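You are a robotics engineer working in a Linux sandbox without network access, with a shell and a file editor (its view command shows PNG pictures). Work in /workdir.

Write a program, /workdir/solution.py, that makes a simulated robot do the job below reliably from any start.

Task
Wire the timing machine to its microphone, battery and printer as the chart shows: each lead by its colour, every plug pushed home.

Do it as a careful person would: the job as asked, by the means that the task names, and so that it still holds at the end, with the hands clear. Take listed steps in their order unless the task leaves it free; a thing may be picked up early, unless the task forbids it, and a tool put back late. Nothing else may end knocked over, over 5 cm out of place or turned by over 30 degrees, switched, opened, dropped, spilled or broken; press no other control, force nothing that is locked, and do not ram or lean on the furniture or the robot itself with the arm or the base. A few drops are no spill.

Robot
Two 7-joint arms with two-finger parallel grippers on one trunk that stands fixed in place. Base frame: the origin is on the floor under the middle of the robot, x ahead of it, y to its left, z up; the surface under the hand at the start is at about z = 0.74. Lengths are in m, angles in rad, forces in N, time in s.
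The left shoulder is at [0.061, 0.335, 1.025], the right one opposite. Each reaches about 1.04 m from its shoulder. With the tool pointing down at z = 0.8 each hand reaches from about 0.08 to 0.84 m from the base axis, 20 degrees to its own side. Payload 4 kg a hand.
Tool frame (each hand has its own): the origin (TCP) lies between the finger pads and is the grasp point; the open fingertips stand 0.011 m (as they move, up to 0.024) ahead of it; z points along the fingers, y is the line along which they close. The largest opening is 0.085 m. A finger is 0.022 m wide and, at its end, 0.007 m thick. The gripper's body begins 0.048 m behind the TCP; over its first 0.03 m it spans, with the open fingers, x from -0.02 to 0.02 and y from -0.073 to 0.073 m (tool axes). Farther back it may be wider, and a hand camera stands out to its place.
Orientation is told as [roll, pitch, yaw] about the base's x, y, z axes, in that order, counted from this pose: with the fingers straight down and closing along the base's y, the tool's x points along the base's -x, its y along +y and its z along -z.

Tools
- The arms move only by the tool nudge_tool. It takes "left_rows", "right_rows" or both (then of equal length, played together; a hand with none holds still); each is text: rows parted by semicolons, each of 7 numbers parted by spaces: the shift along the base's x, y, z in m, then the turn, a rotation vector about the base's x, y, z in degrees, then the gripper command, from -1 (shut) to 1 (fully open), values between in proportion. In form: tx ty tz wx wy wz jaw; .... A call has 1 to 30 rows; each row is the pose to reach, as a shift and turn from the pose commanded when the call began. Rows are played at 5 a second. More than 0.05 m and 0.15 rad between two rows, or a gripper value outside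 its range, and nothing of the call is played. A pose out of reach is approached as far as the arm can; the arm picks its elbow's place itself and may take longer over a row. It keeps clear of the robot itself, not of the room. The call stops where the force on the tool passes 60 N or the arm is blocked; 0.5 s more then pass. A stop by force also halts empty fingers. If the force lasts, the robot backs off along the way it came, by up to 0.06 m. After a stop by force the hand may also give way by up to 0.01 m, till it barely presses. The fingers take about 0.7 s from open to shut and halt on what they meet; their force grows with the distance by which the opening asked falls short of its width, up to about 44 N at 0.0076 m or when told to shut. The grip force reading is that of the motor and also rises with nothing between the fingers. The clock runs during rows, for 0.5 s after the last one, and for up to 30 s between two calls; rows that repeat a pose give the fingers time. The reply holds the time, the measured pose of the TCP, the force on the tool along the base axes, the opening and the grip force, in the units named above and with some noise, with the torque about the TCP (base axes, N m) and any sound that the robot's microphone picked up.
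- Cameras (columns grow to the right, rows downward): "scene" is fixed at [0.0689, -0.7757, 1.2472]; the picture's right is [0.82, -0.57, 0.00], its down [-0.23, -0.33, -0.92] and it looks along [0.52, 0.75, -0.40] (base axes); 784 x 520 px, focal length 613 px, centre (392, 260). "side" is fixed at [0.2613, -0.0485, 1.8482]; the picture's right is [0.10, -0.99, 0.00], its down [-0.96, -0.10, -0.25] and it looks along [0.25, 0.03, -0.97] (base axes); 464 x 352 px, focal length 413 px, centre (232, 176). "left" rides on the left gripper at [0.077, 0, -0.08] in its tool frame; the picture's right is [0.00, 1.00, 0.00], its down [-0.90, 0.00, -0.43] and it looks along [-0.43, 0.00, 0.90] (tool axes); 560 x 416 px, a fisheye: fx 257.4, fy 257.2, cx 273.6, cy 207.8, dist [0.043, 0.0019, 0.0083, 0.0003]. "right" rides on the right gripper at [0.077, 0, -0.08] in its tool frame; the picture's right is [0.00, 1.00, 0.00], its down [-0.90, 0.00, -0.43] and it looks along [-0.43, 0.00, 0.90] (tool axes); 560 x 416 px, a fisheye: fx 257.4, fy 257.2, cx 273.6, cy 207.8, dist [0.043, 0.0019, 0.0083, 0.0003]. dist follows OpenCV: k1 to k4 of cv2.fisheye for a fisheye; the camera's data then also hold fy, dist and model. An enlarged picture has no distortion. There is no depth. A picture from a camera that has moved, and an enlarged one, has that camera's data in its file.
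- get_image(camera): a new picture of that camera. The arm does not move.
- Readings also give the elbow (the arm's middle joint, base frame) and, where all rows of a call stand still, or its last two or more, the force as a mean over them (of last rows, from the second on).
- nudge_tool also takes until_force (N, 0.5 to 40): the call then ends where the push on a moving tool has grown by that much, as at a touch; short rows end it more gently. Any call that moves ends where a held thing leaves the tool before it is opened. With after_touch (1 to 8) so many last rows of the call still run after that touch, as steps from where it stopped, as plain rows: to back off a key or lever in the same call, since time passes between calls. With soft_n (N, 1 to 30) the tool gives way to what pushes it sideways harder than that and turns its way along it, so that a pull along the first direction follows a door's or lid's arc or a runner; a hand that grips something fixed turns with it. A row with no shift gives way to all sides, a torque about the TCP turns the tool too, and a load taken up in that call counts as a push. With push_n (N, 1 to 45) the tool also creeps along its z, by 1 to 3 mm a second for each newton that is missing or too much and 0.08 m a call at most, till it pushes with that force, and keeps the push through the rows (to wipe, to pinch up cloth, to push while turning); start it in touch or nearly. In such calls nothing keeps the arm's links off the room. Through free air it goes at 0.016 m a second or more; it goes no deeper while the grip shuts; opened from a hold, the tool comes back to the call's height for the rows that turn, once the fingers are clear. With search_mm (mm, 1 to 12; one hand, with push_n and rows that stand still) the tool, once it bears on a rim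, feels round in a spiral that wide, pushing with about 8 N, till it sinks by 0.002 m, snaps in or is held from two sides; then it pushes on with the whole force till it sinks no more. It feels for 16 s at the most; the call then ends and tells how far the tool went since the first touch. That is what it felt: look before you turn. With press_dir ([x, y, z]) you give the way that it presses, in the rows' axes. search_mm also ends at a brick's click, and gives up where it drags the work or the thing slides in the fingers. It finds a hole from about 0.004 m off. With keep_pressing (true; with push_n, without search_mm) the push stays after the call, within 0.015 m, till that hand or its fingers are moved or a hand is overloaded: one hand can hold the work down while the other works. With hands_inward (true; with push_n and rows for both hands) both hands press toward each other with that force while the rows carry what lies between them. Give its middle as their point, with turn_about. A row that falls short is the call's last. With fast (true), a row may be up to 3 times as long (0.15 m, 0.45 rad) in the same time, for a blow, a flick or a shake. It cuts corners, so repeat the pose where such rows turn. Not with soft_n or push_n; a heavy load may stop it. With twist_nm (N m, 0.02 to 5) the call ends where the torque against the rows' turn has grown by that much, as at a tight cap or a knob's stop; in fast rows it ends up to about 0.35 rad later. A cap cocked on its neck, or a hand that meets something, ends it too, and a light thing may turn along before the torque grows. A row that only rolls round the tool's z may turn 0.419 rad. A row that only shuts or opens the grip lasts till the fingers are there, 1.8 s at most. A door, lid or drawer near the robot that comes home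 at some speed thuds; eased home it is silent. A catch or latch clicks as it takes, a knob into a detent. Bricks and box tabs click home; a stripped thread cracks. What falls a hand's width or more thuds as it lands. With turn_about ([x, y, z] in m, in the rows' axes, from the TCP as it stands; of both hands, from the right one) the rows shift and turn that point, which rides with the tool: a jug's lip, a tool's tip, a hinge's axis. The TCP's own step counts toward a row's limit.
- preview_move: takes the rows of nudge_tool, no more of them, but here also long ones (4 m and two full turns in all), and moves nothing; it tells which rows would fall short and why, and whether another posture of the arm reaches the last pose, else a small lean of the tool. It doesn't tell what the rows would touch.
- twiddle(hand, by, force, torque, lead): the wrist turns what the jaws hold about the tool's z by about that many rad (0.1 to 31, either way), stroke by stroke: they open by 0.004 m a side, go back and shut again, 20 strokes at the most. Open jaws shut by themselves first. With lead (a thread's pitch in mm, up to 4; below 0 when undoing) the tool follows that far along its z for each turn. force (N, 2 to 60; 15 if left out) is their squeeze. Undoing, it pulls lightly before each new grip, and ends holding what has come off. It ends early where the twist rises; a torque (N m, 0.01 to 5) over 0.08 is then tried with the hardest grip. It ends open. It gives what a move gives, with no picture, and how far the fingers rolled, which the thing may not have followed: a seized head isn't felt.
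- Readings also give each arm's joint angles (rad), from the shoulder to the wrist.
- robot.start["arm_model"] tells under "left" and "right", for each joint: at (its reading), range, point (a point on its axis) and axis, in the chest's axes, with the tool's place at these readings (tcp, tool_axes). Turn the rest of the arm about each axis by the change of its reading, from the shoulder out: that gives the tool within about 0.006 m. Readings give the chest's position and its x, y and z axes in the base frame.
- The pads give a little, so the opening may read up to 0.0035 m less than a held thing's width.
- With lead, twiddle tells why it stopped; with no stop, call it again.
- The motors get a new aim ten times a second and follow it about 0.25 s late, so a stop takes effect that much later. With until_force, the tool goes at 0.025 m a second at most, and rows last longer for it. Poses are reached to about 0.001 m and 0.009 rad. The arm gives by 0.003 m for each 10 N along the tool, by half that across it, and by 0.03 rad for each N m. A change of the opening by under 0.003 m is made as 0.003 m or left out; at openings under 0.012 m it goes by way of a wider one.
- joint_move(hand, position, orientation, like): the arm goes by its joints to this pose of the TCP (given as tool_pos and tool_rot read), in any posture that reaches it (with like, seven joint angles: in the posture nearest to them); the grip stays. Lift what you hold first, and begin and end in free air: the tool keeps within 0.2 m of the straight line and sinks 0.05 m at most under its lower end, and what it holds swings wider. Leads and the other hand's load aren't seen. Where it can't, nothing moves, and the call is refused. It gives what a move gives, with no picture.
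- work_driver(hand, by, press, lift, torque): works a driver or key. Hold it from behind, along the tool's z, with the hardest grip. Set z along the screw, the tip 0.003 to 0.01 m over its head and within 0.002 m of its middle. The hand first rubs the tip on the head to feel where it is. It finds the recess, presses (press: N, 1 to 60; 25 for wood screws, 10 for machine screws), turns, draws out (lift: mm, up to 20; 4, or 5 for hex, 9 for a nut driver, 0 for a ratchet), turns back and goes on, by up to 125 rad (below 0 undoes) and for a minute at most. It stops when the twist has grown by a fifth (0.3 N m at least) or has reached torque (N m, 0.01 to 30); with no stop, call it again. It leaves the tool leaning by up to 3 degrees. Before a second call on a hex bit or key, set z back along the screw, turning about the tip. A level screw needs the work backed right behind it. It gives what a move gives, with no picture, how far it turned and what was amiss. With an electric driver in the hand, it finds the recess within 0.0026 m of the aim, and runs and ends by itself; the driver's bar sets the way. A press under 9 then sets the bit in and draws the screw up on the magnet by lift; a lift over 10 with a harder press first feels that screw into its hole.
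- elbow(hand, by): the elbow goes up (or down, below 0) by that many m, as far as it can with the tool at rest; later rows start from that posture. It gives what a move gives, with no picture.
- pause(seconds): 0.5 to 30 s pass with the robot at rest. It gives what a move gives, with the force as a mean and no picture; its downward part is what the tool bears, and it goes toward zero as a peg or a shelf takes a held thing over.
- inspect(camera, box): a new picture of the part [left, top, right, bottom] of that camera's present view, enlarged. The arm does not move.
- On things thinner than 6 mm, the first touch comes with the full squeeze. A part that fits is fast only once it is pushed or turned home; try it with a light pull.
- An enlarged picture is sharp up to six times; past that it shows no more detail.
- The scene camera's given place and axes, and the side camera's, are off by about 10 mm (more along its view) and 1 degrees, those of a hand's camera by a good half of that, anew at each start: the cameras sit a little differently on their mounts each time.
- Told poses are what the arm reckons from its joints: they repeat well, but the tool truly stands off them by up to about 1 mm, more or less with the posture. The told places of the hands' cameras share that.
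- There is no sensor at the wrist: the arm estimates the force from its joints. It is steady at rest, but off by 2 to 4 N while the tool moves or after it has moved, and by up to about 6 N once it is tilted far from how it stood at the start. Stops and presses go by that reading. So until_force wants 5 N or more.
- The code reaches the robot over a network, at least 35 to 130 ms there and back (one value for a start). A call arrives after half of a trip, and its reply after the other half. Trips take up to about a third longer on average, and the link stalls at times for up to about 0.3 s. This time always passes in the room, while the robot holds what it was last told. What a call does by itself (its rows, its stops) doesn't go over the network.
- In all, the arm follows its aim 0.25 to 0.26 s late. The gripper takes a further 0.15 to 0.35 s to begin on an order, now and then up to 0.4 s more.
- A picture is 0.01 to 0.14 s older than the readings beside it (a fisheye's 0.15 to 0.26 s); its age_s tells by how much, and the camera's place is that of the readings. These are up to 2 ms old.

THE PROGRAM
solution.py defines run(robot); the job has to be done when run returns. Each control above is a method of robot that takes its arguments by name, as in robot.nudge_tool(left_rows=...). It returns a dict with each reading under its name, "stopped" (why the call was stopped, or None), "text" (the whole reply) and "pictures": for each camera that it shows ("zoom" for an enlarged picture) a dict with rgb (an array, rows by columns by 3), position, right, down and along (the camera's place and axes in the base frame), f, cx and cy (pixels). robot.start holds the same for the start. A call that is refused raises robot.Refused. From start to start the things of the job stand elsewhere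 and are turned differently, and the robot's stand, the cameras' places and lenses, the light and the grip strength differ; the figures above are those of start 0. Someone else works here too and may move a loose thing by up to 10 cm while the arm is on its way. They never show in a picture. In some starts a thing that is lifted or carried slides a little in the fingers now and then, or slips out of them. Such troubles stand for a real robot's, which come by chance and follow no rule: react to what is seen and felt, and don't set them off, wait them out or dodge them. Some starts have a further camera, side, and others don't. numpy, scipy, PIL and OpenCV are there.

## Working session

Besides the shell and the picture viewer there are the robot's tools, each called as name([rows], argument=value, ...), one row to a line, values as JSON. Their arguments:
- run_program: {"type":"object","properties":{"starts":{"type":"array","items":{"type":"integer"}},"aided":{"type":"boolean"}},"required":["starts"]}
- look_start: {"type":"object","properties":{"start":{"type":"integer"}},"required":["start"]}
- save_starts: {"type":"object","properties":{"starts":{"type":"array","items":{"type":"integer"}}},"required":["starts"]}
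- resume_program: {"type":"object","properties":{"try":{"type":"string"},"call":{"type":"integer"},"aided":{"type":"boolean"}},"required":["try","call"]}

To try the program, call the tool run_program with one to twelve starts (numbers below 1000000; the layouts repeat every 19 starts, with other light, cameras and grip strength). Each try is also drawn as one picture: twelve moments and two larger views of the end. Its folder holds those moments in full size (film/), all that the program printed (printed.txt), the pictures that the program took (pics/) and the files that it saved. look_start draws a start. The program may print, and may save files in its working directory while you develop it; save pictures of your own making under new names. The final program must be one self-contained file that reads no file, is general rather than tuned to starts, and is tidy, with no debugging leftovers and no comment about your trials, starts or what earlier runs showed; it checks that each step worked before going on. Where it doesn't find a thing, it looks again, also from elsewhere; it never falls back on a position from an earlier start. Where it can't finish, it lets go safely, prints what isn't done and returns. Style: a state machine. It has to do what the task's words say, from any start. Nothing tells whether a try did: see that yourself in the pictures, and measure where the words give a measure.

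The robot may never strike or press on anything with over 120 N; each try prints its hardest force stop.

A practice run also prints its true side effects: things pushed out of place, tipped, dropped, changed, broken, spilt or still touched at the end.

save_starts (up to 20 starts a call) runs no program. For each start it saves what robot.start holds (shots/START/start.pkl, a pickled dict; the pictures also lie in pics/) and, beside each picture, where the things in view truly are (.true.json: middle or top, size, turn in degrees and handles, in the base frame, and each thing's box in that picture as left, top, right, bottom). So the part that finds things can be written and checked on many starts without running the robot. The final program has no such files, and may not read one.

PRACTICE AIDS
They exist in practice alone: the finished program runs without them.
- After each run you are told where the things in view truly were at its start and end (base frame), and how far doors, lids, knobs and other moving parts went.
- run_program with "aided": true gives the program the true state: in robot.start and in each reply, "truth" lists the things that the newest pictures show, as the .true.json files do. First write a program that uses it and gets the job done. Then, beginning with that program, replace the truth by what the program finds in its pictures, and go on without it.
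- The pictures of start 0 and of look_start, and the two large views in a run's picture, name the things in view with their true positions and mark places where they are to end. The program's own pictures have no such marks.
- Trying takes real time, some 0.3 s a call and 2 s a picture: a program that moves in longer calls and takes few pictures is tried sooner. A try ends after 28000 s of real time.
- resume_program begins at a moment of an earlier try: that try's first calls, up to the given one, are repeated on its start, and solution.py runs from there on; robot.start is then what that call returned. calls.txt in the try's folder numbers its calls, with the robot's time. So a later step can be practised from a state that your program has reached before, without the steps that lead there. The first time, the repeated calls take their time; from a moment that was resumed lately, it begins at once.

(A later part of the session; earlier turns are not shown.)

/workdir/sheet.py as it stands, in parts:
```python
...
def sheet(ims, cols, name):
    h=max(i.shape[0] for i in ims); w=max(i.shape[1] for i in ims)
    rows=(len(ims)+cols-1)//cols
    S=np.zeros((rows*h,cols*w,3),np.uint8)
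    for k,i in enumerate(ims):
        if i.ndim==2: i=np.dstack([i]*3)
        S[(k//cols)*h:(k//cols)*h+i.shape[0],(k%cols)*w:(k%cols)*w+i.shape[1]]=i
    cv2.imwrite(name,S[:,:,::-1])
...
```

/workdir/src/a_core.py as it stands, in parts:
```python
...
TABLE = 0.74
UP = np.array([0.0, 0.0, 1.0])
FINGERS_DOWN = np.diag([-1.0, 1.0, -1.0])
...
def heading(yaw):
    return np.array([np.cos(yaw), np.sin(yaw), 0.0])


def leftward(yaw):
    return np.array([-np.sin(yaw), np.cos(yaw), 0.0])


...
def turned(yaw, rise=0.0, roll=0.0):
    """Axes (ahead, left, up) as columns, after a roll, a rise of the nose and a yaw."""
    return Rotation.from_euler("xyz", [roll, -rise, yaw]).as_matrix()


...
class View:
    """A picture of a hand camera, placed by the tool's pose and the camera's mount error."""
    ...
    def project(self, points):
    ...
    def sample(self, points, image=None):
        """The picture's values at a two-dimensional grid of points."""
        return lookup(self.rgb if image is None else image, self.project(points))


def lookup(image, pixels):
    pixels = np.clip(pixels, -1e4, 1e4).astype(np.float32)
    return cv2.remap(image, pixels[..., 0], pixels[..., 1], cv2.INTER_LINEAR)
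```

run_program(starts=[1,2,3,4,5,6,7,8,9], aided=true)

```text
start 1: the program ran to its end; ended at 29 s after 40 calls; force stops 0; side effects: none; picture: runs/005_start1/film.png
truly, at the start (base frame, m): yellow lead middle [0.324, 0.349, 0.743]; yellow plug middle [0.44, 0.363, 0.746], turned -104.0 degrees; yellow plug middle [0.419, 0.282, 0.746], turned -104.0 degrees; blue lead middle [0.407, 0.191, 0.743]; blue plug middle [0.506, 0.247, 0.746], turned -82.0 degrees; blue plug middle [0.517, 0.163, 0.746], turned -82.0 degrees; red lead middle [0.397, 0.037, 0.743]; red plug middle [0.494, 0.095, 0.746], turned -81.0 degrees; red plug middle [0.507, 0.012, 0.746], turned -81.0 degrees; white lead middle [0.337, -0.112, 0.744]; white plug middle [0.411, -0.028, 0.745], turned -63.0 degrees; white plug middle [0.448, -0.103, 0.745], turned -65.0 degrees; green lead middle [0.395, -0.181, 0.743]; green plug middle [0.506, -0.176, 0.746], turned -110.0 degrees; green plug middle [0.479, -0.256, 0.746], turned -110.0 degrees; microphone stand middle [0.615, 0.337, 0.797], turned -92.0 degrees
truly, at the end (base frame, m): yellow lead middle [0.324, 0.349, 0.743]; yellow plug middle [0.44, 0.363, 0.746], turned -104.0 degrees; yellow plug middle [0.419, 0.282, 0.746], turned -104.0 degrees; blue lead middle [0.407, 0.191, 0.743]; blue plug middle [0.506, 0.247, 0.746], turned -82.0 degrees; blue plug middle [0.517, 0.163, 0.746], turned -82.0 degrees; red lead middle [0.397, 0.037, 0.743]; red plug middle [0.494, 0.095, 0.746], turned -81.0 degrees; red plug middle [0.507, 0.012, 0.746], turned -81.0 degrees; white lead middle [0.337, -0.112, 0.744]; white plug middle [0.411, -0.028, 0.745], turned -63.0 degrees; white plug middle [0.448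, -0.103, 0.745], turned -65.0 degrees; green lead middle [0.395, -0.181, 0.743]; green plug middle [0.506, -0.176, 0.746], turned -110.0 degrees; green plug middle [0.479, -0.256, 0.746], turned -110.0 degrees; microphone stand middle [0.615, 0.337, 0.797], turned -92.0 degrees

start 2: the program ran to its end; ended at 33 s after 40 calls; force stops 0; side effects: none; picture: runs/005_start2/film.png
truly, at the start (base frame, m): yellow lead middle [0.265, 0.433, 0.743]; yellow plug middle [0.378, 0.461, 0.746], turned -98.0 degrees; yellow plug middle [0.367, 0.377, 0.746], turned -98.0 degrees; blue lead middle [0.27, 0.236, 0.743]; blue plug middle [0.375, 0.279, 0.746], turned -90.0 degrees; blue plug middle [0.376, 0.195, 0.746], turned -90.0 degrees; red lead middle [0.293, 0.126, 0.744]; red plug middle [0.402, 0.152, 0.746], turned -98.0 degrees; red plug middle [0.39, 0.069, 0.746], turned -98.0 degrees; white lead middle [0.273, 0.075, 0.743]; white plug middle [0.38, 0.11, 0.745], turned -94.0 degrees; white plug middle [0.374, 0.027, 0.745], turned -94.0 degrees; green lead middle [0.26, -0.133, 0.743]; green plug middle [0.364, -0.091, 0.746], turned -90.0 degrees; green plug middle [0.364, -0.175, 0.746], turned -90.0 degrees; microphone stand middle [0.546, 0.37, 0.797], turned -94.0 degrees
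truly, at the end (base frame, m): yellow lead middle [0.265, 0.433, 0.743]; yellow plug middle [0.378, 0.461, 0.746], turned -98.0 degrees; yellow plug middle [0.367, 0.377, 0.746], turned -98.0 degrees; blue lead middle [0.27, 0.236, 0.743]; blue plug middle [0.375, 0.279, 0.746], turned -90.0 degrees; blue plug middle [0.376, 0.195, 0.746], turned -90.0 degrees; red lead middle [0.293, 0.126, 0.744]; red plug middle [0.402, 0.152, 0.746], turned -98.0 degrees; red plug middle [0.39, 0.069, 0.746], turned -98.0 degrees; white lead middle [0.273, 0.075, 0.743]; white plug middle [0.38, 0.11, 0.745], turned -94.0 degrees; white plug middle [0.374, 0.027, 0.745], turned -94.0 degrees; green lead middle [0.26, -0.133, 0.743]; green plug middle [0.364, -0.091, 0.746], turned -90.0 degrees; green plug middle [0.364, -0.175, 0.746], turned -90.0 degrees; microphone stand middle [0.546, 0.37, 0.797], turned -94.0 degrees

start 3: the program ran to its end; ended at 29 s after 40 calls; force stops 0; side effects: none; picture: runs/005_start3/film.png
truly, at the start (base frame, m): yellow lead middle [0.353, 0.326, 0.743]; yellow plug middle [0.469, 0.333, 0.747], turned -108.0 degrees; yellow plug middle [0.443, 0.253, 0.746], turned -108.0 degrees; blue lead middle [0.446, 0.342, 0.743]; blue plug middle [0.558, 0.361, 0.746], turned -102.0 degrees; blue plug middle [0.54, 0.279, 0.746], turned -102.0 degrees; red lead middle [0.446, 0.085, 0.744]; red plug middle [0.536, 0.151, 0.746], turned -78.0 degrees; red plug middle [0.557, 0.07, 0.746], turned -76.0 degrees; white lead middle [0.435, 0.061, 0.743]; white plug middle [0.537, 0.115, 0.745], turned -81.0 degrees; white plug middle [0.539, 0.031, 0.745], turned -84.0 degrees; green lead middle [0.444, -0.131,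 0.743]; green plug middle [0.548, -0.088, 0.746], turned -89.0 degrees; green plug middle [0.549, -0.172, 0.746], turned -89.0 degrees; strip printer middle [0.667, -0.138, 0.787], turned -96.0 degrees
truly, at the end (base frame, m): yellow lead middle [0.353, 0.326, 0.743]; yellow plug middle [0.469, 0.333, 0.747], turned -108.0 degrees; yellow plug middle [0.443, 0.253, 0.746], turned -108.0 degrees; blue lead middle [0.446, 0.342, 0.743]; blue plug middle [0.558, 0.361, 0.746], turned -102.0 degrees; blue plug middle [0.54, 0.279, 0.746], turned -102.0 degrees; red lead middle [0.446, 0.085, 0.744]; red plug middle [0.536, 0.151, 0.746], turned -78.0 degrees; red plug middle [0.557, 0.07, 0.746], turned -76.0 degrees; white lead middle [0.435, 0.061, 0.743]; white plug middle [0.537, 0.115, 0.745], turned -81.0 degrees; white plug middle [0.539, 0.031, 0.745], turned -84.0 degrees; green lead middle [0.444, -0.131, 0.743]; green plug middle [0.548, -0.088, 0.746], turned -89.0 degrees; green plug middle [0.549, -0.172, 0.746], turned -89.0 degrees; microphone stand middle [0.674, 0.395, 0.797], turned -87.0 degrees

start 4: the program ran to its end; ended at 29 s after 40 calls; force stops 0; side effects: none; picture: runs/005_start4/film.png
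truly, at the start (base frame, m): yellow lead middle [0.383, 0.347, 0.743]; yellow plug middle [0.488, 0.396, 0.746], turned -86.0 degrees; yellow plug middle [0.493, 0.312, 0.746], turned -86.0 degrees; blue lead middle [0.406, 0.211, 0.743]; blue plug middle [0.512, 0.253, 0.746], turned -90.0 degrees; blue plug middle [0.512, 0.169, 0.746], turned -90.0 degrees; red lead middle [0.337, 0.167, 0.744]; red plug middle [0.445, 0.198, 0.746], turned -95.0 degrees; red plug middle [0.437, 0.114, 0.746], turned -96.0 degrees; white lead middle [0.403, -0.101, 0.743]; white plug middle [0.476, -0.076, 0.745], turned -63.0 degrees; white plug middle [0.513, -0.151, 0.745], turned -63.0 degrees; green lead middle [0.309, -0.139, 0.742]; green plug middle [0.421, -0.134, 0.746], turned -110.0 degrees; green plug middle [0.393, -0.213, 0.746], turned -110.0 degrees; battery pack middle [0.627, -0.041, 0.775], turned -90.0 degrees
truly, at the end (base frame, m): yellow lead middle [0.383, 0.347, 0.743]; yellow plug middle [0.488, 0.396, 0.746], turned -86.0 degrees; yellow plug middle [0.493, 0.312, 0.746], turned -86.0 degrees; blue lead middle [0.406, 0.211, 0.743]; blue plug middle [0.512, 0.253, 0.746], turned -90.0 degrees; blue plug middle [0.512, 0.169, 0.746], turned -90.0 degrees; red lead middle [0.337, 0.167, 0.744]; red plug middle [0.445, 0.198, 0.746], turned -95.0 degrees; red plug middle [0.437, 0.114, 0.746], turned -96.0 degrees; white lead middle [0.403, -0.101, 0.743]; white plug middle [0.476, -0.076, 0.745], turned -63.0 degrees; white plug middle [0.513, -0.151, 0.745], turned -63.0 degrees; green lead middle [0.309, -0.139, 0.742]; green plug middle [0.421, -0.134, 0.746], turned -110.0 degrees; green plug middle [0.393, -0.213, 0.746], turned -110.0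 degrees; microphone stand middle [0.621, 0.333, 0.797], turned -87.0 degrees

start 5: the program ran to its end; ended at 32 s after 40 calls; force stops 0; side effects: none; picture: runs/005_start5/film.png
truly, at the start (base frame, m): yellow lead middle [0.43, 0.382, 0.743]; yellow plug middle [0.546, 0.383, 0.746], turned -111.0 degrees; yellow plug middle [0.516, 0.304, 0.747], turned -111.0 degrees; blue lead middle [0.486, 0.287, 0.743]; blue plug middle [0.594, 0.325, 0.746], turned -92.0 degrees; blue plug middle [0.59, 0.241, 0.746], turned -92.0 degrees; red lead middle [0.402, 0.186, 0.743]; red plug middle [0.511, 0.213, 0.746], turned -98.0 degrees; red plug middle [0.5, 0.129, 0.746], turned -98.0 degrees; white lead middle [0.405, -0.005, 0.743]; white plug middle [0.499, 0.055, 0.745], turned -80.0 degrees; white plug middle [0.514, -0.027, 0.745], turned -80.0 degrees; green lead middle [0.483, -0.309, 0.743]; green plug middle [0.547, -0.216, 0.746], turned -57.0 degrees; green plug middle [0.593, -0.286, 0.746], turned -57.0 degrees; battery pack middle [0.681, -0.053, 0.775], turned -92.0 degrees
truly, at the end (base frame, m): yellow lead middle [0.43, 0.382, 0.743]; yellow plug middle [0.546, 0.383, 0.746], turned -111.0 degrees; yellow plug middle [0.516, 0.304, 0.747], turned -111.0 degrees; blue lead middle [0.486, 0.287, 0.743]; blue plug middle [0.594, 0.325, 0.746], turned -92.0 degrees; blue plug middle [0.59, 0.241, 0.746], turned -92.0 degrees; red lead middle [0.402, 0.186, 0.743]; red plug middle [0.511, 0.213, 0.746], turned -98.0 degrees; red plug middle [0.5, 0.129, 0.746], turned -98.0 degrees; white lead middle [0.405, -0.005, 0.743]; white plug middle [0.499, 0.055, 0.745], turned -80.0 degrees; white plug middle [0.514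, -0.027, 0.745], turned -80.0 degrees; green lead middle [0.483, -0.309, 0.743]; green plug middle [0.547, -0.216, 0.746], turned -57.0 degrees; green plug middle [0.593, -0.286, 0.746], turned -57.0 degrees; microphone stand middle [0.701, 0.323, 0.797], turned -87.0 degrees

start 6: the program ran to its end; ended at 27 s after 40 calls; force stops 0; side effects: none; picture: runs/005_start6/film.png
truly, at the start (base frame, m): yellow lead middle [0.312, 0.16, 0.743]; yellow plug middle [0.403, 0.233, 0.746], turned -73.0 degrees; yellow plug middle [0.427, 0.152, 0.746], turned -73.0 degrees; blue lead middle [0.383, 0.022, 0.743]; blue plug middle [0.475, 0.09, 0.746], turned -75.0 degrees; blue plug middle [0.496, 0.009, 0.746], turned -75.0 degrees; red lead middle [0.37, -0.048, 0.748]; red plug middle [0.482, -0.036, 0.746], turned -110.0 degrees; red plug middle [0.454, -0.115, 0.746], turned -110.0 degrees; white lead middle [0.263, -0.061, 0.742]; white plug middle [0.371, -0.092, 0.745], turned -128.0 degrees; white plug middle [0.319, -0.158, 0.745], turned -128.0 degrees; green lead middle [0.343, -0.412, 0.743]; green plug middle [0.398, -0.314, 0.746], turned -51.0 degrees; green plug middle [0.45, -0.38, 0.746], turned -51.0 degrees; battery pack middle [0.587, -0.201, 0.775], turned -96.0 degrees
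truly, at the end (base frame, m): yellow lead middle [0.312, 0.16, 0.743]; yellow plug middle [0.403, 0.233, 0.746], turned -73.0 degrees; yellow plug middle [0.427, 0.152, 0.746], turned -73.0 degrees; blue lead middle [0.383, 0.022, 0.743]; blue plug middle [0.475, 0.09, 0.746], turned -75.0 degrees; blue plug middle [0.496, 0.009, 0.746], turned -75.0 degrees; red lead middle [0.37, -0.048, 0.748]; red plug middle [0.482, -0.036, 0.746], turned -110.0 degrees; red plug middle [0.454, -0.115, 0.746], turned -110.0 degrees; white lead middle [0.263, -0.061, 0.742]; white plug middle [0.371, -0.092, 0.745], turned -128.0 degrees; white plug middle [0.319, -0.158, 0.745], turned -128.0 degrees; green lead middle [0.343, -0.412, 0.743]; green plug middle [0.398, -0.314, 0.746], turned -51.0 degrees; green plug middle [0.45, -0.38, 0.746], turned -51.0 degrees; strip printer middle [0.61, -0.341, 0.787], turned -89.0 degrees

start 7: the program ran to its end; ended at 35 s after 40 calls; force stops 0; side effects: none; picture: runs/005_start7/film.png
truly, at the start (base frame, m): yellow lead middle [0.319, 0.332, 0.743]; yellow plug middle [0.383, 0.429, 0.746], turned -55.0 degrees; yellow plug middle [0.432, 0.36, 0.746], turned -54.0 degrees; blue lead middle [0.317, 0.217, 0.743]; blue plug middle [0.398, 0.298, 0.746], turned -67.0 degrees; blue plug middle [0.431, 0.22, 0.746], turned -67.0 degrees; red lead middle [0.318, 0.116, 0.743]; red plug middle [0.422, 0.158, 0.746], turned -90.0 degrees; red plug middle [0.422, 0.074, 0.746], turned -90.0 degrees; white lead middle [0.386, 0.043, 0.744]; white plug middle [0.49, 0.071, 0.745], turned -94.0 degrees; white plug middle [0.484, -0.013, 0.745], turned -94.0 degrees; green lead middle [0.25, -0.073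, 0.742]; green plug middle [0.346, -0.016, 0.746], turned -82.0 degrees; green plug middle [0.359, -0.099, 0.746], turned -81.0 degrees; microphone stand middle [0.57, 0.385, 0.797], turned -80.0 degrees
truly, at the end (base frame, m): yellow lead middle [0.319, 0.332, 0.743]; yellow plug middle [0.383, 0.429, 0.746], turned -55.0 degrees; yellow plug middle [0.432, 0.36, 0.746], turned -54.0 degrees; blue lead middle [0.317, 0.217, 0.743]; blue plug middle [0.398, 0.298, 0.746], turned -67.0 degrees; blue plug middle [0.431, 0.22, 0.746], turned -67.0 degrees; red lead middle [0.318, 0.116, 0.743]; red plug middle [0.422, 0.158, 0.746], turned -90.0 degrees; red plug middle [0.422, 0.074, 0.746], turned -90.0 degrees; white lead middle [0.386, 0.043, 0.744]; white plug middle [0.49, 0.071, 0.745], turned -94.0 degrees; white plug middle [0.484, -0.013, 0.745], turned -94.0 degrees; green lead middle [0.25, -0.073, 0.742]; green plug middle [0.346, -0.016, 0.746], turned -82.0 degrees; green plug middle [0.359, -0.099, 0.746], turned -81.0 degrees; microphone stand middle [0.57, 0.385, 0.797], turned -80.0 degrees

start 8: the program ran to its end; ended at 28 s after 40 calls; force stops 0; side effects: none; picture: runs/005_start8/film.png
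truly, at the start (base frame, m): yellow lead middle [0.346, 0.166, 0.743]; yellow plug middle [0.45, 0.216, 0.746], turned -86.0 degrees; yellow plug middle [0.457, 0.132, 0.746], turned -86.0 degrees; blue lead middle [0.325, 0.03, 0.743]; blue plug middle [0.431, 0.071, 0.746], turned -90.0 degrees; blue plug middle [0.43, -0.013, 0.746], turned -90.0 degrees; red lead middle [0.333, -0.137, 0.743]; red plug middle [0.413, -0.058, 0.746], turned -67.0 degrees; red plug middle [0.445, -0.135, 0.746], turned -67.0 degrees; white lead middle [0.342, -0.253, 0.746]; white plug middle [0.439, -0.2, 0.745], turned -85.0 degrees; white plug middle [0.447, -0.283, 0.745], turned -85.0 degrees; green lead middle [0.231, -0.268, 0.74]; green plug middle [0.328, -0.213, 0.746], turned -83.0 degrees; green plug middle [0.339, -0.296, 0.746], turned -83.0 degrees; battery pack middle [0.585, -0.198, 0.775], turned -90.0 degrees
truly, at the end (base frame, m): yellow lead middle [0.346, 0.166, 0.743]; yellow plug middle [0.45, 0.216, 0.746], turned -86.0 degrees; yellow plug middle [0.457, 0.132, 0.746], turned -86.0 degrees; blue lead middle [0.325, 0.03, 0.743]; blue plug middle [0.431, 0.071, 0.746], turned -90.0 degrees; blue plug middle [0.43, -0.013, 0.746], turned -90.0 degrees; red lead middle [0.333, -0.137, 0.743]; red plug middle [0.413, -0.058, 0.746], turned -67.0 degrees; red plug middle [0.445, -0.135, 0.746], turned -67.0 degrees; white lead middle [0.342, -0.253, 0.746]; white plug middle [0.439, -0.2, 0.745], turned -85.0 degrees; white plug middle [0.447, -0.283, 0.745], turned -85.0 degrees; green lead middle [0.231, -0.268, 0.74]; green plug middle [0.328, -0.213, 0.746], turned -83.0 degrees; green plug middle [0.339, -0.296, 0.746], turned -83.0 degrees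; strip printer middle [0.607, -0.335, 0.787], turned -95.0 degrees

start 9: the program ran to its end; ended at 29 s after 40 calls; force stops 0; side effects: none; picture: runs/005_start9/film.png
truly, at the start (base frame, m): yellow lead middle [0.469, 0.201, 0.743]; yellow plug middle [0.551, 0.284, 0.746], turned -66.0 degrees; yellow plug middle [0.584, 0.207, 0.746], turned -64.0 degrees; blue lead middle [0.453, 0.091, 0.743]; blue plug middle [0.564, 0.119, 0.746], turned -93.0 degrees; blue plug middle [0.553, 0.05, 0.746], turned -94.0 degrees; red lead middle [0.534, -0.103, 0.743]; red plug middle [0.643, -0.084, 0.746], turned -99.0 degrees; red plug middle [0.629, -0.167, 0.746], turned -105.0 degrees; white lead middle [0.538, -0.095, 0.745]; white plug middle [0.639, -0.05, 0.745], turned -89.0 degrees; white plug middle [0.643, -0.134, 0.745], turned -90.0 degrees; green lead middle [0.521, -0.289, 0.743]; green plug middle [0.634, -0.282, 0.746], turned -109.0 degrees; green plug middle [0.606, -0.362, 0.746], turned -109.0 degrees; timing machine middle [0.754, 0.036, 0.811], turned -96.0 degrees
truly, at the end (base frame, m): yellow lead middle [0.469, 0.201, 0.743]; yellow plug middle [0.551, 0.284, 0.746], turned -66.0 degrees; yellow plug middle [0.584, 0.207, 0.746], turned -64.0 degrees; blue lead middle [0.453, 0.091, 0.743]; blue plug middle [0.564, 0.119, 0.746], turned -93.0 degrees; blue plug middle [0.553, 0.05, 0.746], turned -94.0 degrees; red lead middle [0.534, -0.103, 0.743]; red plug middle [0.643, -0.084, 0.746], turned -99.0 degrees; red plug middle [0.629, -0.167, 0.746], turned -105.0 degrees; white lead middle [0.538, -0.095, 0.745]; white plug middle [0.639, -0.05, 0.745], turned -89.0 degrees; white plug middle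 [0.643, -0.134, 0.745], turned -90.0 degrees; green lead middle [0.521, -0.289, 0.743]; green plug middle [0.634, -0.282, 0.746], turned -109.0 degrees; green plug middle [0.606, -0.362, 0.746], turned -109.0 degrees; strip printer middle [0.753, -0.321, 0.787], turned -116.0 degrees
```

```bash
cd /workdir; cat > dev.py <<'E'
import pickle,glob,sys,json,time
import numpy as np,cv2
from sheet import sheet
np.set_printoptions(precision=4,suppress=True,linewidth=160)
for _f in sorted(glob.glob('/workdir/src/[a-f]_*.py')): exec(compile(open(_f).read(),_f,'exec'))
def load(run):
    "yield (tag, hand, kind, View, last reply, index)"
    log=pickle.load(open(f'{run}/log.pkl','rb')); out=[]
    for i,(n,kw,r,tag) in enumerate(log):
        if 'left_tool_pos' in r: last=r
        if n in('get_image','inspect') and kw['camera'] in('left','right'):
            h=kw['camera']; p=dict(list(r['pictures'].values())[0]); p['rgb']=cv2.imdecode(p['rgb'],1)
            v=View(p,np.array(last[h+'_tool_pos']),Rotation.from_euler('xyz',last[h+'_tool_rot']).as_matrix()@FINGERS_DOWN,np.zeros(6))
            v.tag,v.hand,v.kind,v.last,v.i,v.truth=tag,h,n,last,i,r.get('truth'); out.append(v)
    return out
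E
python3 - <<'E'
from dev import *
ims=[]
for s in(2,7,9):
    V=[v for v in load(f'runs/005_start{s}') if v.tag=='survey' and v.kind=='inspect']
    ims+=[v.rgb[::-1,::-1][:330] for v in V]; print(V[0].picture['f'])
sheet(ims,4,'v/a.png')
E
```

```text
379.6
379.6
379.6
```

View /workdir/v/a.png

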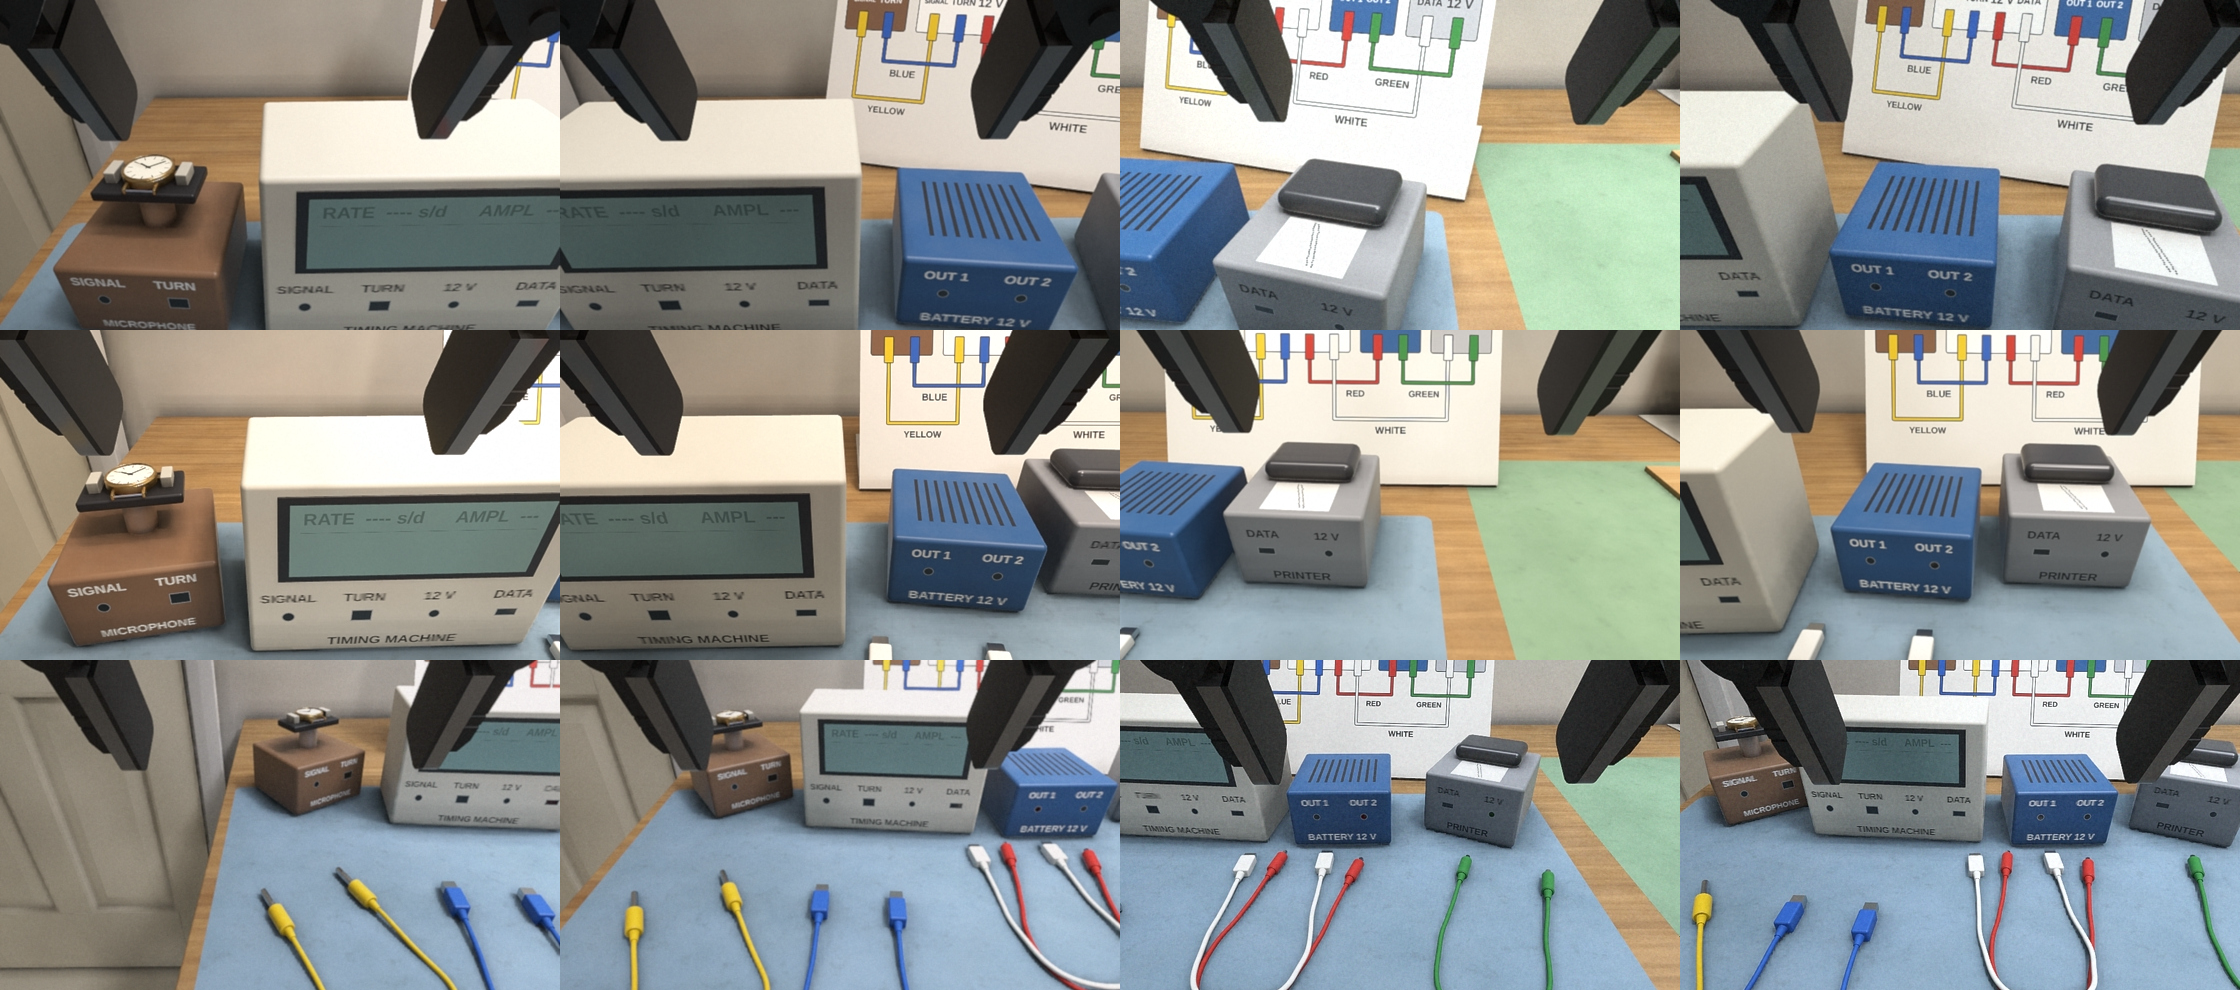

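```bash
cd /workdir; python3 - <<'E'
import pickle,numpy as np,cv2
D,front,ims=pickle.load(open('cal0.pkl','rb'))
mid={'printer':(0.13640+0.08421)/2,'battery':(0.08547+0.13764)/2,'machine':(0.03725+0.18721)/2,'mic':(0.13749+0.08545)/2}
for n,im in zip(front,ims):
    g=cv2.cvtColor(im,cv2.COLOR_RGB2GRAY).astype(np.float32)
    bg=cv2.medianBlur(g.astype(np.uint8),81).astype(np.float32); d=(g-bg)/bg*(1 if n in('mic','battery') else -1)
    c=int(mid[n]/0.00025); w=380 if n=='machine' else 200
    for r0,r1 in((48,100),(215,268)):
        b=d[r0:r1,c-w:c+w]; t=np.percentile(b,97)/2; m=b>t
        _,lab,st,_=cv2.connectedComponentsWithStats(cv2.morphologyEx(m.astype(np.uint8),cv2.MORPH_CLOSE,np.ones((1,25))))
        for s in st[1:]:
            if s[4]>300: print(n,'u %.1f %.1f z %.1f %.1f'%((s[0]-.5+c-w)*0.25-mid[n]*1000,(s[0]+s[2]-.5+c-w)*0.25-mid[n]*1000,75-(r0+s[1]+s[3]-.5)*0.25,75-(r0+s[1]-.5)*0.25))
    print(n,np.median(im[170:200,c-100:c+100].reshape(-1,3),0), g[140-1:142,:].mean(0)[c-w+50:c].round()[::3] if n=='battery' else '')
E
```

```text
printer u -39.2 -13.4 z 53.4 60.4
printer u 16.3 36.1 z 53.6 60.6
printer u -24.4 24.8 z 9.6 17.9
printer [84. 82. 80.] 
battery u 11.6 40.3 z 53.6 60.9
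battery u -40.7 -11.7 z 53.4 60.6
battery u -38.4 38.8 z 9.6 17.9
battery [43. 64. 89.] [ 60.  60.  59.  60.  61.  60.  62.  62.  60.  61.  95.  61.  38.  40.
  38.  39.  39.  39.  39.  38. 104.  64.  61.  60.  60.  63.  62.  60.
  63.  62.  61.  62.  61.  62.  64.  63.  61.  62.  62.  61.  63.  63.
  61.  62.  62.  63.  62.  62.  62.  61.]
machine u 61.9 94.6 z 53.9 63.1
machine u -38.9 -12.1 z 53.9 60.9
machine u 15.1 34.6 z 53.9 60.9
machine u -91.9 -57.1 z 52.9 60.6
machine u -46.6 46.4 z 10.4 18.4
machine [138. 135. 120.] 
mic u 11.9 39.2 z 53.9 60.9
mic u -44.3 -7.8 z 53.6 60.6
mic u -33.3 33.9 z 10.6 17.6
mic [74. 61. 49.] <stdin>:6: RuntimeWarning: divide by zero encountered in divide
<stdin>:6: RuntimeWarning: invalid value encountered in divide
```

```bash
cd /workdir; cat > src/b_front.py <<'E'


# ---------------------------------------------------------------- the devices

SOCKET_HEIGHT = 0.040
LABEL_HEIGHT, TITLE_HEIGHT = 0.0571, 0.0139
LABEL_WIDTHS = {"SIGNAL": 0.0363, "TURN": 0.0271, "12 V": 0.0197, "DATA": 0.0259,
                "OUT 1": 0.0289, "OUT 2": 0.0289}
HOLES = {"SIGNAL": (0.0073,), "TURN": (0.0128, 0.0088), "DATA": (0.0128, 0.0053)}
BARREL_HOLE = (0.0063,)
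HOLE_GREY, RIM_GREY, RIM_WIDTH = 34, 108, 0.0006
GRAIN = 0.0001


class Device:
    """A box with sockets in its front. Its pose is x, y and yaw of the front's middle."""

    def __init__(self, name, size, title, labels, pitch, face_grey, ink_grey):
        self.name, self.size, self.labels = name, np.array(size), labels
        self.offsets = {label: (i - (len(labels) - 1) / 2) * pitch for i, label in enumerate(labels)}
        self.pose = None
        self.marks = []
        self.half = size[0] / 2 - 0.005
        self.drawing = np.full((round(0.066 / GRAIN), round(2 * self.half / GRAIN)), face_grey, np.float32)
        for label, across in self.offsets.items():
            self._draw_socket(label, across)
            self._draw_word(label, across, LABEL_HEIGHT, LABEL_WIDTHS[label], 0.0071, ink_grey)
        self._draw_word(title[0], 0.0, TITLE_HEIGHT, *title[1:], ink_grey)

    def _draw_socket(self, label, across):
        rows, columns = np.indices(self.drawing.shape)
        du = (columns + 0.5) * GRAIN - self.half - across
        dz = 0.070 - (rows + 0.5) * GRAIN - SOCKET_HEIGHT
        hole = HOLES.get(label, BARREL_HOLE)
        if len(hole) == 1:
            outside = np.hypot(du, dz) - hole[0] / 2
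        else:
            outside = np.maximum(abs(du) - hole[0] / 2, abs(dz) - hole[1] / 2)
        self.drawing[outside < RIM_WIDTH] = RIM_GREY
        self.drawing[outside < 0] = HOLE_GREY
        self.marks.append((label, across, SOCKET_HEIGHT, hole[0] / 2 + 0.003, hole[-1] / 2 + 0.003))

    def _draw_word(self, text, across, height, width, letter_height, grey):
        sheet = np.zeros((160, 110 * len(text)), np.uint8)
        cv2.putText(sheet, text, (20, 120), cv2.FONT_HERSHEY_SIMPLEX, 3.0, 255, 14, cv2.LINE_AA)
        left, top, wide, high = cv2.boundingRect(sheet)
        columns, rows = round(width / GRAIN), round(letter_height / GRAIN)
        ink = cv2.resize(sheet[top:top + high, left:left + wide], (columns, rows),
                         interpolation=cv2.INTER_AREA) / 255.0
        left = round((across + self.half) / GRAIN - columns / 2)
        top = round((0.070 - height) / GRAIN - rows / 2)
        patch = self.drawing[top:top + rows, left:left + columns]
        patch += (grey - patch) * ink
        self.marks.append((None, across, height, width / 2 + 0.0015, letter_height / 2 + 0.003))

    def expected(self, across, height, blur):
        """The front's grey values on a grid."""
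        small = cv2.resize(self.drawing, None, fx=0.5, fy=0.5, interpolation=cv2.INTER_AREA)
        small = cv2.GaussianBlur(small, (0, 0), blur / (2 * GRAIN))
        pixels = np.stack([across + self.half, 0.070 - height], -1) / (2 * GRAIN) - 0.5
        return lookup(small, np.clip(pixels, 0, np.array(small.shape[::-1]) - 1))

    def point(self, across, height, pose=None):
        x, y, yaw = self.pose if pose is None else pose
        return (np.array([x, y, TABLE]) - np.multiply.outer(across, leftward(yaw))
                + np.multiply.outer(height, UP))

    def socket(self, label):
        return self.point(self.offsets[label], SOCKET_HEIGHT)

    def corners(self):
        ahead = heading(self.pose[2]) * self.size[1]
        return np.array([self.point(u * self.size[0] / 2, z * self.size[2]) + d * ahead
                         for u in (-1, 1) for z in (0, 1) for d in (0, 1)])

    def distance(self, points):
        """How far points are from the box (zero inside it)."""
        local = (points - self.point(0.0, 0.0)) @ turned(self.pose[2])
        middle = np.array([self.size[1], 0.0, self.size[2]]) / 2
        return np.linalg.norm(np.maximum(abs(local - middle) - self.size[[1, 0, 2]] / 2, 0), axis=-1)

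    def has_colour(self, rgb):
        red, _, blue = np.log(np.maximum(rgb, 1.0))
        warmth = red - blue
        return {"microphone": warmth > 0.15, "battery": warmth < -0.4}.get(self.name, abs(warmth) < 0.45)

    def search(self, view):
        """The best match of the whole front anywhere in a view: (score, pose)."""
        step, slack = 0.0015, 5
        grey = cv2.GaussianBlur(cv2.cvtColor(view.rgb, cv2.COLOR_RGB2GRAY).astype(np.float32), (0, 0), 0.7)
        across = np.arange(-self.half, self.half, step)
        heights = np.arange(0.066, 0.006, -step)
        pattern = self.expected(*np.meshgrid(across, heights), 0.0013)
        grid = np.meshgrid(np.arange(-0.42, 0.42, step), 0.066 - step * np.arange(-slack, len(heights) + slack))
        found = []
        for yaw in np.radians(np.arange(-40, 41, 10)):
            for distance in np.arange(0.08, 0.62, 0.012):
                pose = (*(view.eye + distance * heading(yaw))[:2], yaw)
                pixels = view.project(self.point(grid[0][::2, ::4], grid[1][::2, ::4], pose)).astype(np.float32)
                pixels = lookup(pixels, np.dstack(np.meshgrid(np.arange(grid[0].shape[1] - 4) / 4,
                                                              np.arange(grid[0].shape[0] - 2) / 2)))
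                scores = cv2.matchTemplate(lookup(grey, pixels), pattern, cv2.TM_CCOEFF_NORMED)
                _, score, _, (column, row) = cv2.minMaxLoc(scores)
                middle = self.point(grid[0][0, column] + self.half, SOCKET_HEIGHT + (slack - row) * step, pose)
                found.append((score, middle, yaw))
        for score, middle, yaw in sorted(found, key=lambda f: -f[0])[:200]:
            ray = middle - view.eye
            pose = np.array([*(view.eye + ray * (TABLE + SOCKET_HEIGHT - view.eye[2]) / ray[2])[:2], yaw])
            face = view.sample(self.point(*np.meshgrid(across * 0.8, [0.025, 0.028]), pose))
            if self.has_colour(np.median(face.reshape(-1, 3), 0)):
                return score, pose
        return 0.0, None

    def sight(self, view, pose, reach):
        """The marks that a view shows near a pose: rows of across, height, column, row, is a socket."""
        step = 0.00025
        grey = cv2.cvtColor(view.rgb, cv2.COLOR_RGB2GRAY).astype(np.float32)
        footprint = np.linalg.norm(view.eye - self.point(0.0, SOCKET_HEIGHT, pose)) / view.picture["f"]
        extra = round(reach / step)
        seen = []
        for label, across, height, half_width, half_height in self.marks:
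            wide, high = round(half_width / step), round(half_height / step)
            u, z = np.meshgrid(across + step * np.arange(-wide - extra, wide + extra + 1),
                               height - step * np.arange(-high - extra, high + extra + 1))
            inner = np.s_[extra:-extra, extra:-extra]
            blur = 0.0002 if label else 0.0008
            pattern = self.expected(u[inner], z[inner], np.hypot(blur, 0.8 * footprint))
            patch = cv2.GaussianBlur(view.sample(self.point(u, z, pose), grey), (0, 0), blur / step)
            scores = cv2.matchTemplate(patch, pattern, cv2.TM_CCOEFF_NORMED)
            _, score, _, (column, row) = cv2.minMaxLoc(scores)
            if score < (0.8 if label else 0.72) or not 0 < min(row, column) <= max(row, column) < 2 * extra:
                continue
            du = column - extra + vertex(*scores[row, column - 1:column + 2])
            dz = row - extra + vertex(*scores[row - 1:row + 2, column])
            pixel = view.project(self.point(across + du * step, height - dz * step, pose))
            seen.append((across, height, *pixel, label is not None))
        return np.array(seen).reshape(-1, 5)

    def misfit(self, view, seen, pose, lift=0.0):
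        """How far the marks seen lie from where a pose puts them, in units of their accuracy."""
        points = self.point(seen[:, 0], seen[:, 1] + lift, pose)
        metres = np.linalg.norm(points - view.eye, axis=1) / view.picture["f"]
        accuracy = np.where(seen[:, 4:] > 0, [0.00012, 0.00012], [0.0006, 0.0003])
        return ((view.project(points) - seen[:, 2:4]) * metres[:, None] / accuracy).ravel()

    def follow(self, view, pose, reaches=(0.008, 0.003), lift=0.0):
        """Refine a pose on a view. Returns the pose and the marks seen, or None if too few show."""
        for reach in reaches:
            seen = self.sight(view, pose, reach)
            if len(seen) < 2 or np.ptp(seen[:, 0]) < 0.02:
                return None
            pose = least_squares(lambda p: self.misfit(view, seen, p, lift), pose,
                                 loss="soft_l1", x_scale=[0.001, 0.001, 0.02]).x
        return pose, seen


def vertex(before, at, after):
    """Where the parabola through three equally spaced values peaks, from the middle one."""
    return 0.5 * (before - after) / min(before - 2 * at + after, -1e-9)


def make_devices():
    devices = [
        Device("microphone", (0.112, 0.112, 0.114), ("MICROPHONE", 0.0672, 0.0071),
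               ("SIGNAL", "TURN"), 0.052, 62, 135),
        Device("timing machine", (0.204, 0.122, 0.142), ("TIMING MACHINE", 0.0930, 0.0082),
               ("SIGNAL", "TURN", "12 V", "DATA"), 0.050, 135, 30),
        Device("battery", (0.112, 0.120, 0.070), ("BATTERY 12 V", 0.0772, 0.0082),
               ("OUT 1", "OUT 2"), 0.052, 61, 150),
        Device("printer", (0.112, 0.122, 0.094), ("PRINTER", 0.0492, 0.0082),
               ("DATA", "12 V"), 0.052, 82, 30)]
    return {device.name: device for device in devices}
E
grep -ho '"name": "\(timing machine\|strip printer\)", "centre": [^]]*], "size": [^]]*]' shots/*/pics/*scene.true.json | sort -u -k1,3 | head -3
cat > t5.py <<'E'
from dev import *
devs=make_devices()
for s in range(1,10):
    V=[v for v in load(f'runs/005_start{s}') if v.tag=='survey' and v.kind=='inspect']
    t=time.time()
    for n,d in devs.items():
        o=[]
        for v in V:
            sc,p=d.search(v); f=d.follow(v,p) if p is not None else None
            o.append('%.2f '%sc+('%.3f %.3f %3.0f n%d'%(*f[0][:2],np.degrees(f[0][2]),len(f[1])) if f else ' '*18))
        print(s,n[:4],' | '.join(o))
print(time.time()-t)
E
python3 t5.py
```

```text
"name": "strip printer", "centre": [0.667, -0.138, 0.787], "size": [0.112, 0.12, 0.094]
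"name": "timing machine", "centre": [0.612, 0.132, 0.811], "size": [0.204, 0.11, 0.142]
1 micr 0.82 0.552 0.345  -2 n5 | 0.25                    | 0.35                    | 0.31                   
1 timi 0.44 0.571 0.152   5 n9 | 0.48 0.571 0.153   5 n9 | 0.41                    | 0.33                   
1 batt 0.00                    | 0.77 0.581 -0.034  -2 n5 | 0.77 0.578 -0.041  -2 n5 | 0.83 0.579 -0.034  -2 n5
1 prin 0.53                    | 0.54 0.571 0.153   4 n3 | 0.71 0.565 -0.187  -0 n5 | 0.80 0.566 -0.182   0 n5
2 micr 0.52 0.480 0.372  -3 n5 | 0.44                    | 0.38                    | 0.27                   
2 timi 0.47 0.476 0.192   1 n8 | 0.52 0.475 0.187   1 n8 | 0.35                    | 0.32 0.993 -0.027 -18 n2
2 batt 0.00                    | 0.52 0.482 0.006  -5 n5 | 0.23                    | 0.64 0.490 -0.006  -6 n5
2 prin 0.56                    | 0.53                    | 0.46 0.465 -0.157 -15 n5 | 0.46                   
3 micr 0.78 0.606 0.384   3 n5 | 0.26                    | 0.36                    | 0.27                   
3 timi 0.77 0.625 0.202  -1 n8 | 0.71 0.623 0.194  -1 n8 | 0.32                    | 0.31                   
3 batt 0.38                    | 0.80 0.613 0.003   1 n5 | 0.83 0.619 -0.004   1 n5 | 0.87 0.621 -0.002   1 n5
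3 prin 0.58                    | 0.54                    | 0.70 0.604 -0.137  -6 n5 | 0.72 0.606 -0.135  -5 n5
4 micr 0.72 0.563 0.329   4 n5 | 0.34                    | 0.39                    | 0.41                   
4 timi 0.46 0.558 0.137   0 n8 | 0.80 0.555 0.137   0 n9 | 0.37                    | 0.30                   
4 batt 0.00                    | 0.78 0.570 -0.042   1 n5 | 0.81 0.575 -0.034   1 n5 | 0.81 0.580 -0.037   1 n5
4 prin 0.59 0.558 0.138  -0 n3 | 0.60                    | 0.80 0.588 -0.188  10 n5 | 0.76 0.593 -0.194   8 n5
5 micr 0.86 0.655 0.321   4 n5 | 0.82 0.651 0.325   4 n5 | 0.33                    | 0.32                   
5 timi 0.58 0.659 0.131  -4 n7 | 0.61 0.655 0.138  -4 n9 | 0.41                    | 0.50 0.638 0.139  -6 n9
5 batt 0.00                    | 0.83 0.632 -0.057  -2 n5 | 0.84 0.614 -0.049  -3 n5 | 0.77 0.611 -0.044  -3 n5
5 prin 0.58 0.660 0.132  -5 n3 | 0.59 0.656 0.138  -5 n3 | 0.78 0.626 -0.192   3 n5 | 0.66 0.624 -0.185   4 n5
6 micr 0.82 0.520 0.188   2 n5 | 0.85 0.521 0.183   2 n5 | 0.21                    | 0.33                   
6 timi 0.27                    | 0.60 0.550 0.000  -9 n9 | 0.31                    | 0.73 0.566 -0.010  -8 n9
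6 batt 0.00                    | 0.00                    | 0.64 0.531 -0.200  -6 n5 | 0.62 0.533 -0.204  -6 n5
6 prin 0.37                    | 0.56                    | 0.79 0.555 -0.350   1 n5 | 0.61 0.566 -0.009  -9 n3
7 micr 0.84 0.505 0.378  11 n5 | 0.50                    | 0.30                    | 0.28                   
7 timi 0.64 0.493 0.198   2 n9 | 0.47 0.493 0.199   2 n8 | 0.38                    | 0.33                   
7 batt 0.00                    | 0.69 0.535 0.005  -6 n5 | 0.29                    | 0.72 0.549 0.006  -7 n5
7 prin 0.55 0.494 0.199   1 n3 | 0.54 0.493 0.200   1 n3 | 0.73 0.562 -0.133  -4 n5 | 0.69 0.561 -0.135  -4 n5
8 micr 0.83 0.523 0.175   9 n5 | 0.77 0.521 0.174   9 n5 | 0.31                    | 0.30                   
8 timi 0.28                    | 0.64 0.523 -0.005  -2 n9 | 0.27                    | 0.64 0.521 0.000  -2 n9
8 batt 0.32                    | 0.37                    | 0.76 0.521 -0.198   0 n5 | 0.74 0.523 -0.195   1 n5
8 prin 0.34                    | 0.60 0.523 -0.004  -2 n3 | 0.66 0.543 -0.328  -4 n5 | 0.57                   
9 micr 0.69 0.770 0.213  33 n5 | 0.62 0.769 0.213  33 n5 | 0.23                    | 0.55 0.744 0.200  32 n5
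9 timi 0.32                    | 0.57 0.710 0.043  -5 n9 | 0.34                    | 0.55 0.687 0.035  -5 n9
9 batt 0.00                    | 0.85 0.696 -0.148   1 n5 | 0.84 0.672 -0.156   1 n5 | 0.82 0.673 -0.151   2 n4
9 prin 0.57 0.712 0.044  -4 n4 | 0.58                    | 0.72 0.689 -0.297 -25 n5 | 0.58                   
9.795068502426147
```

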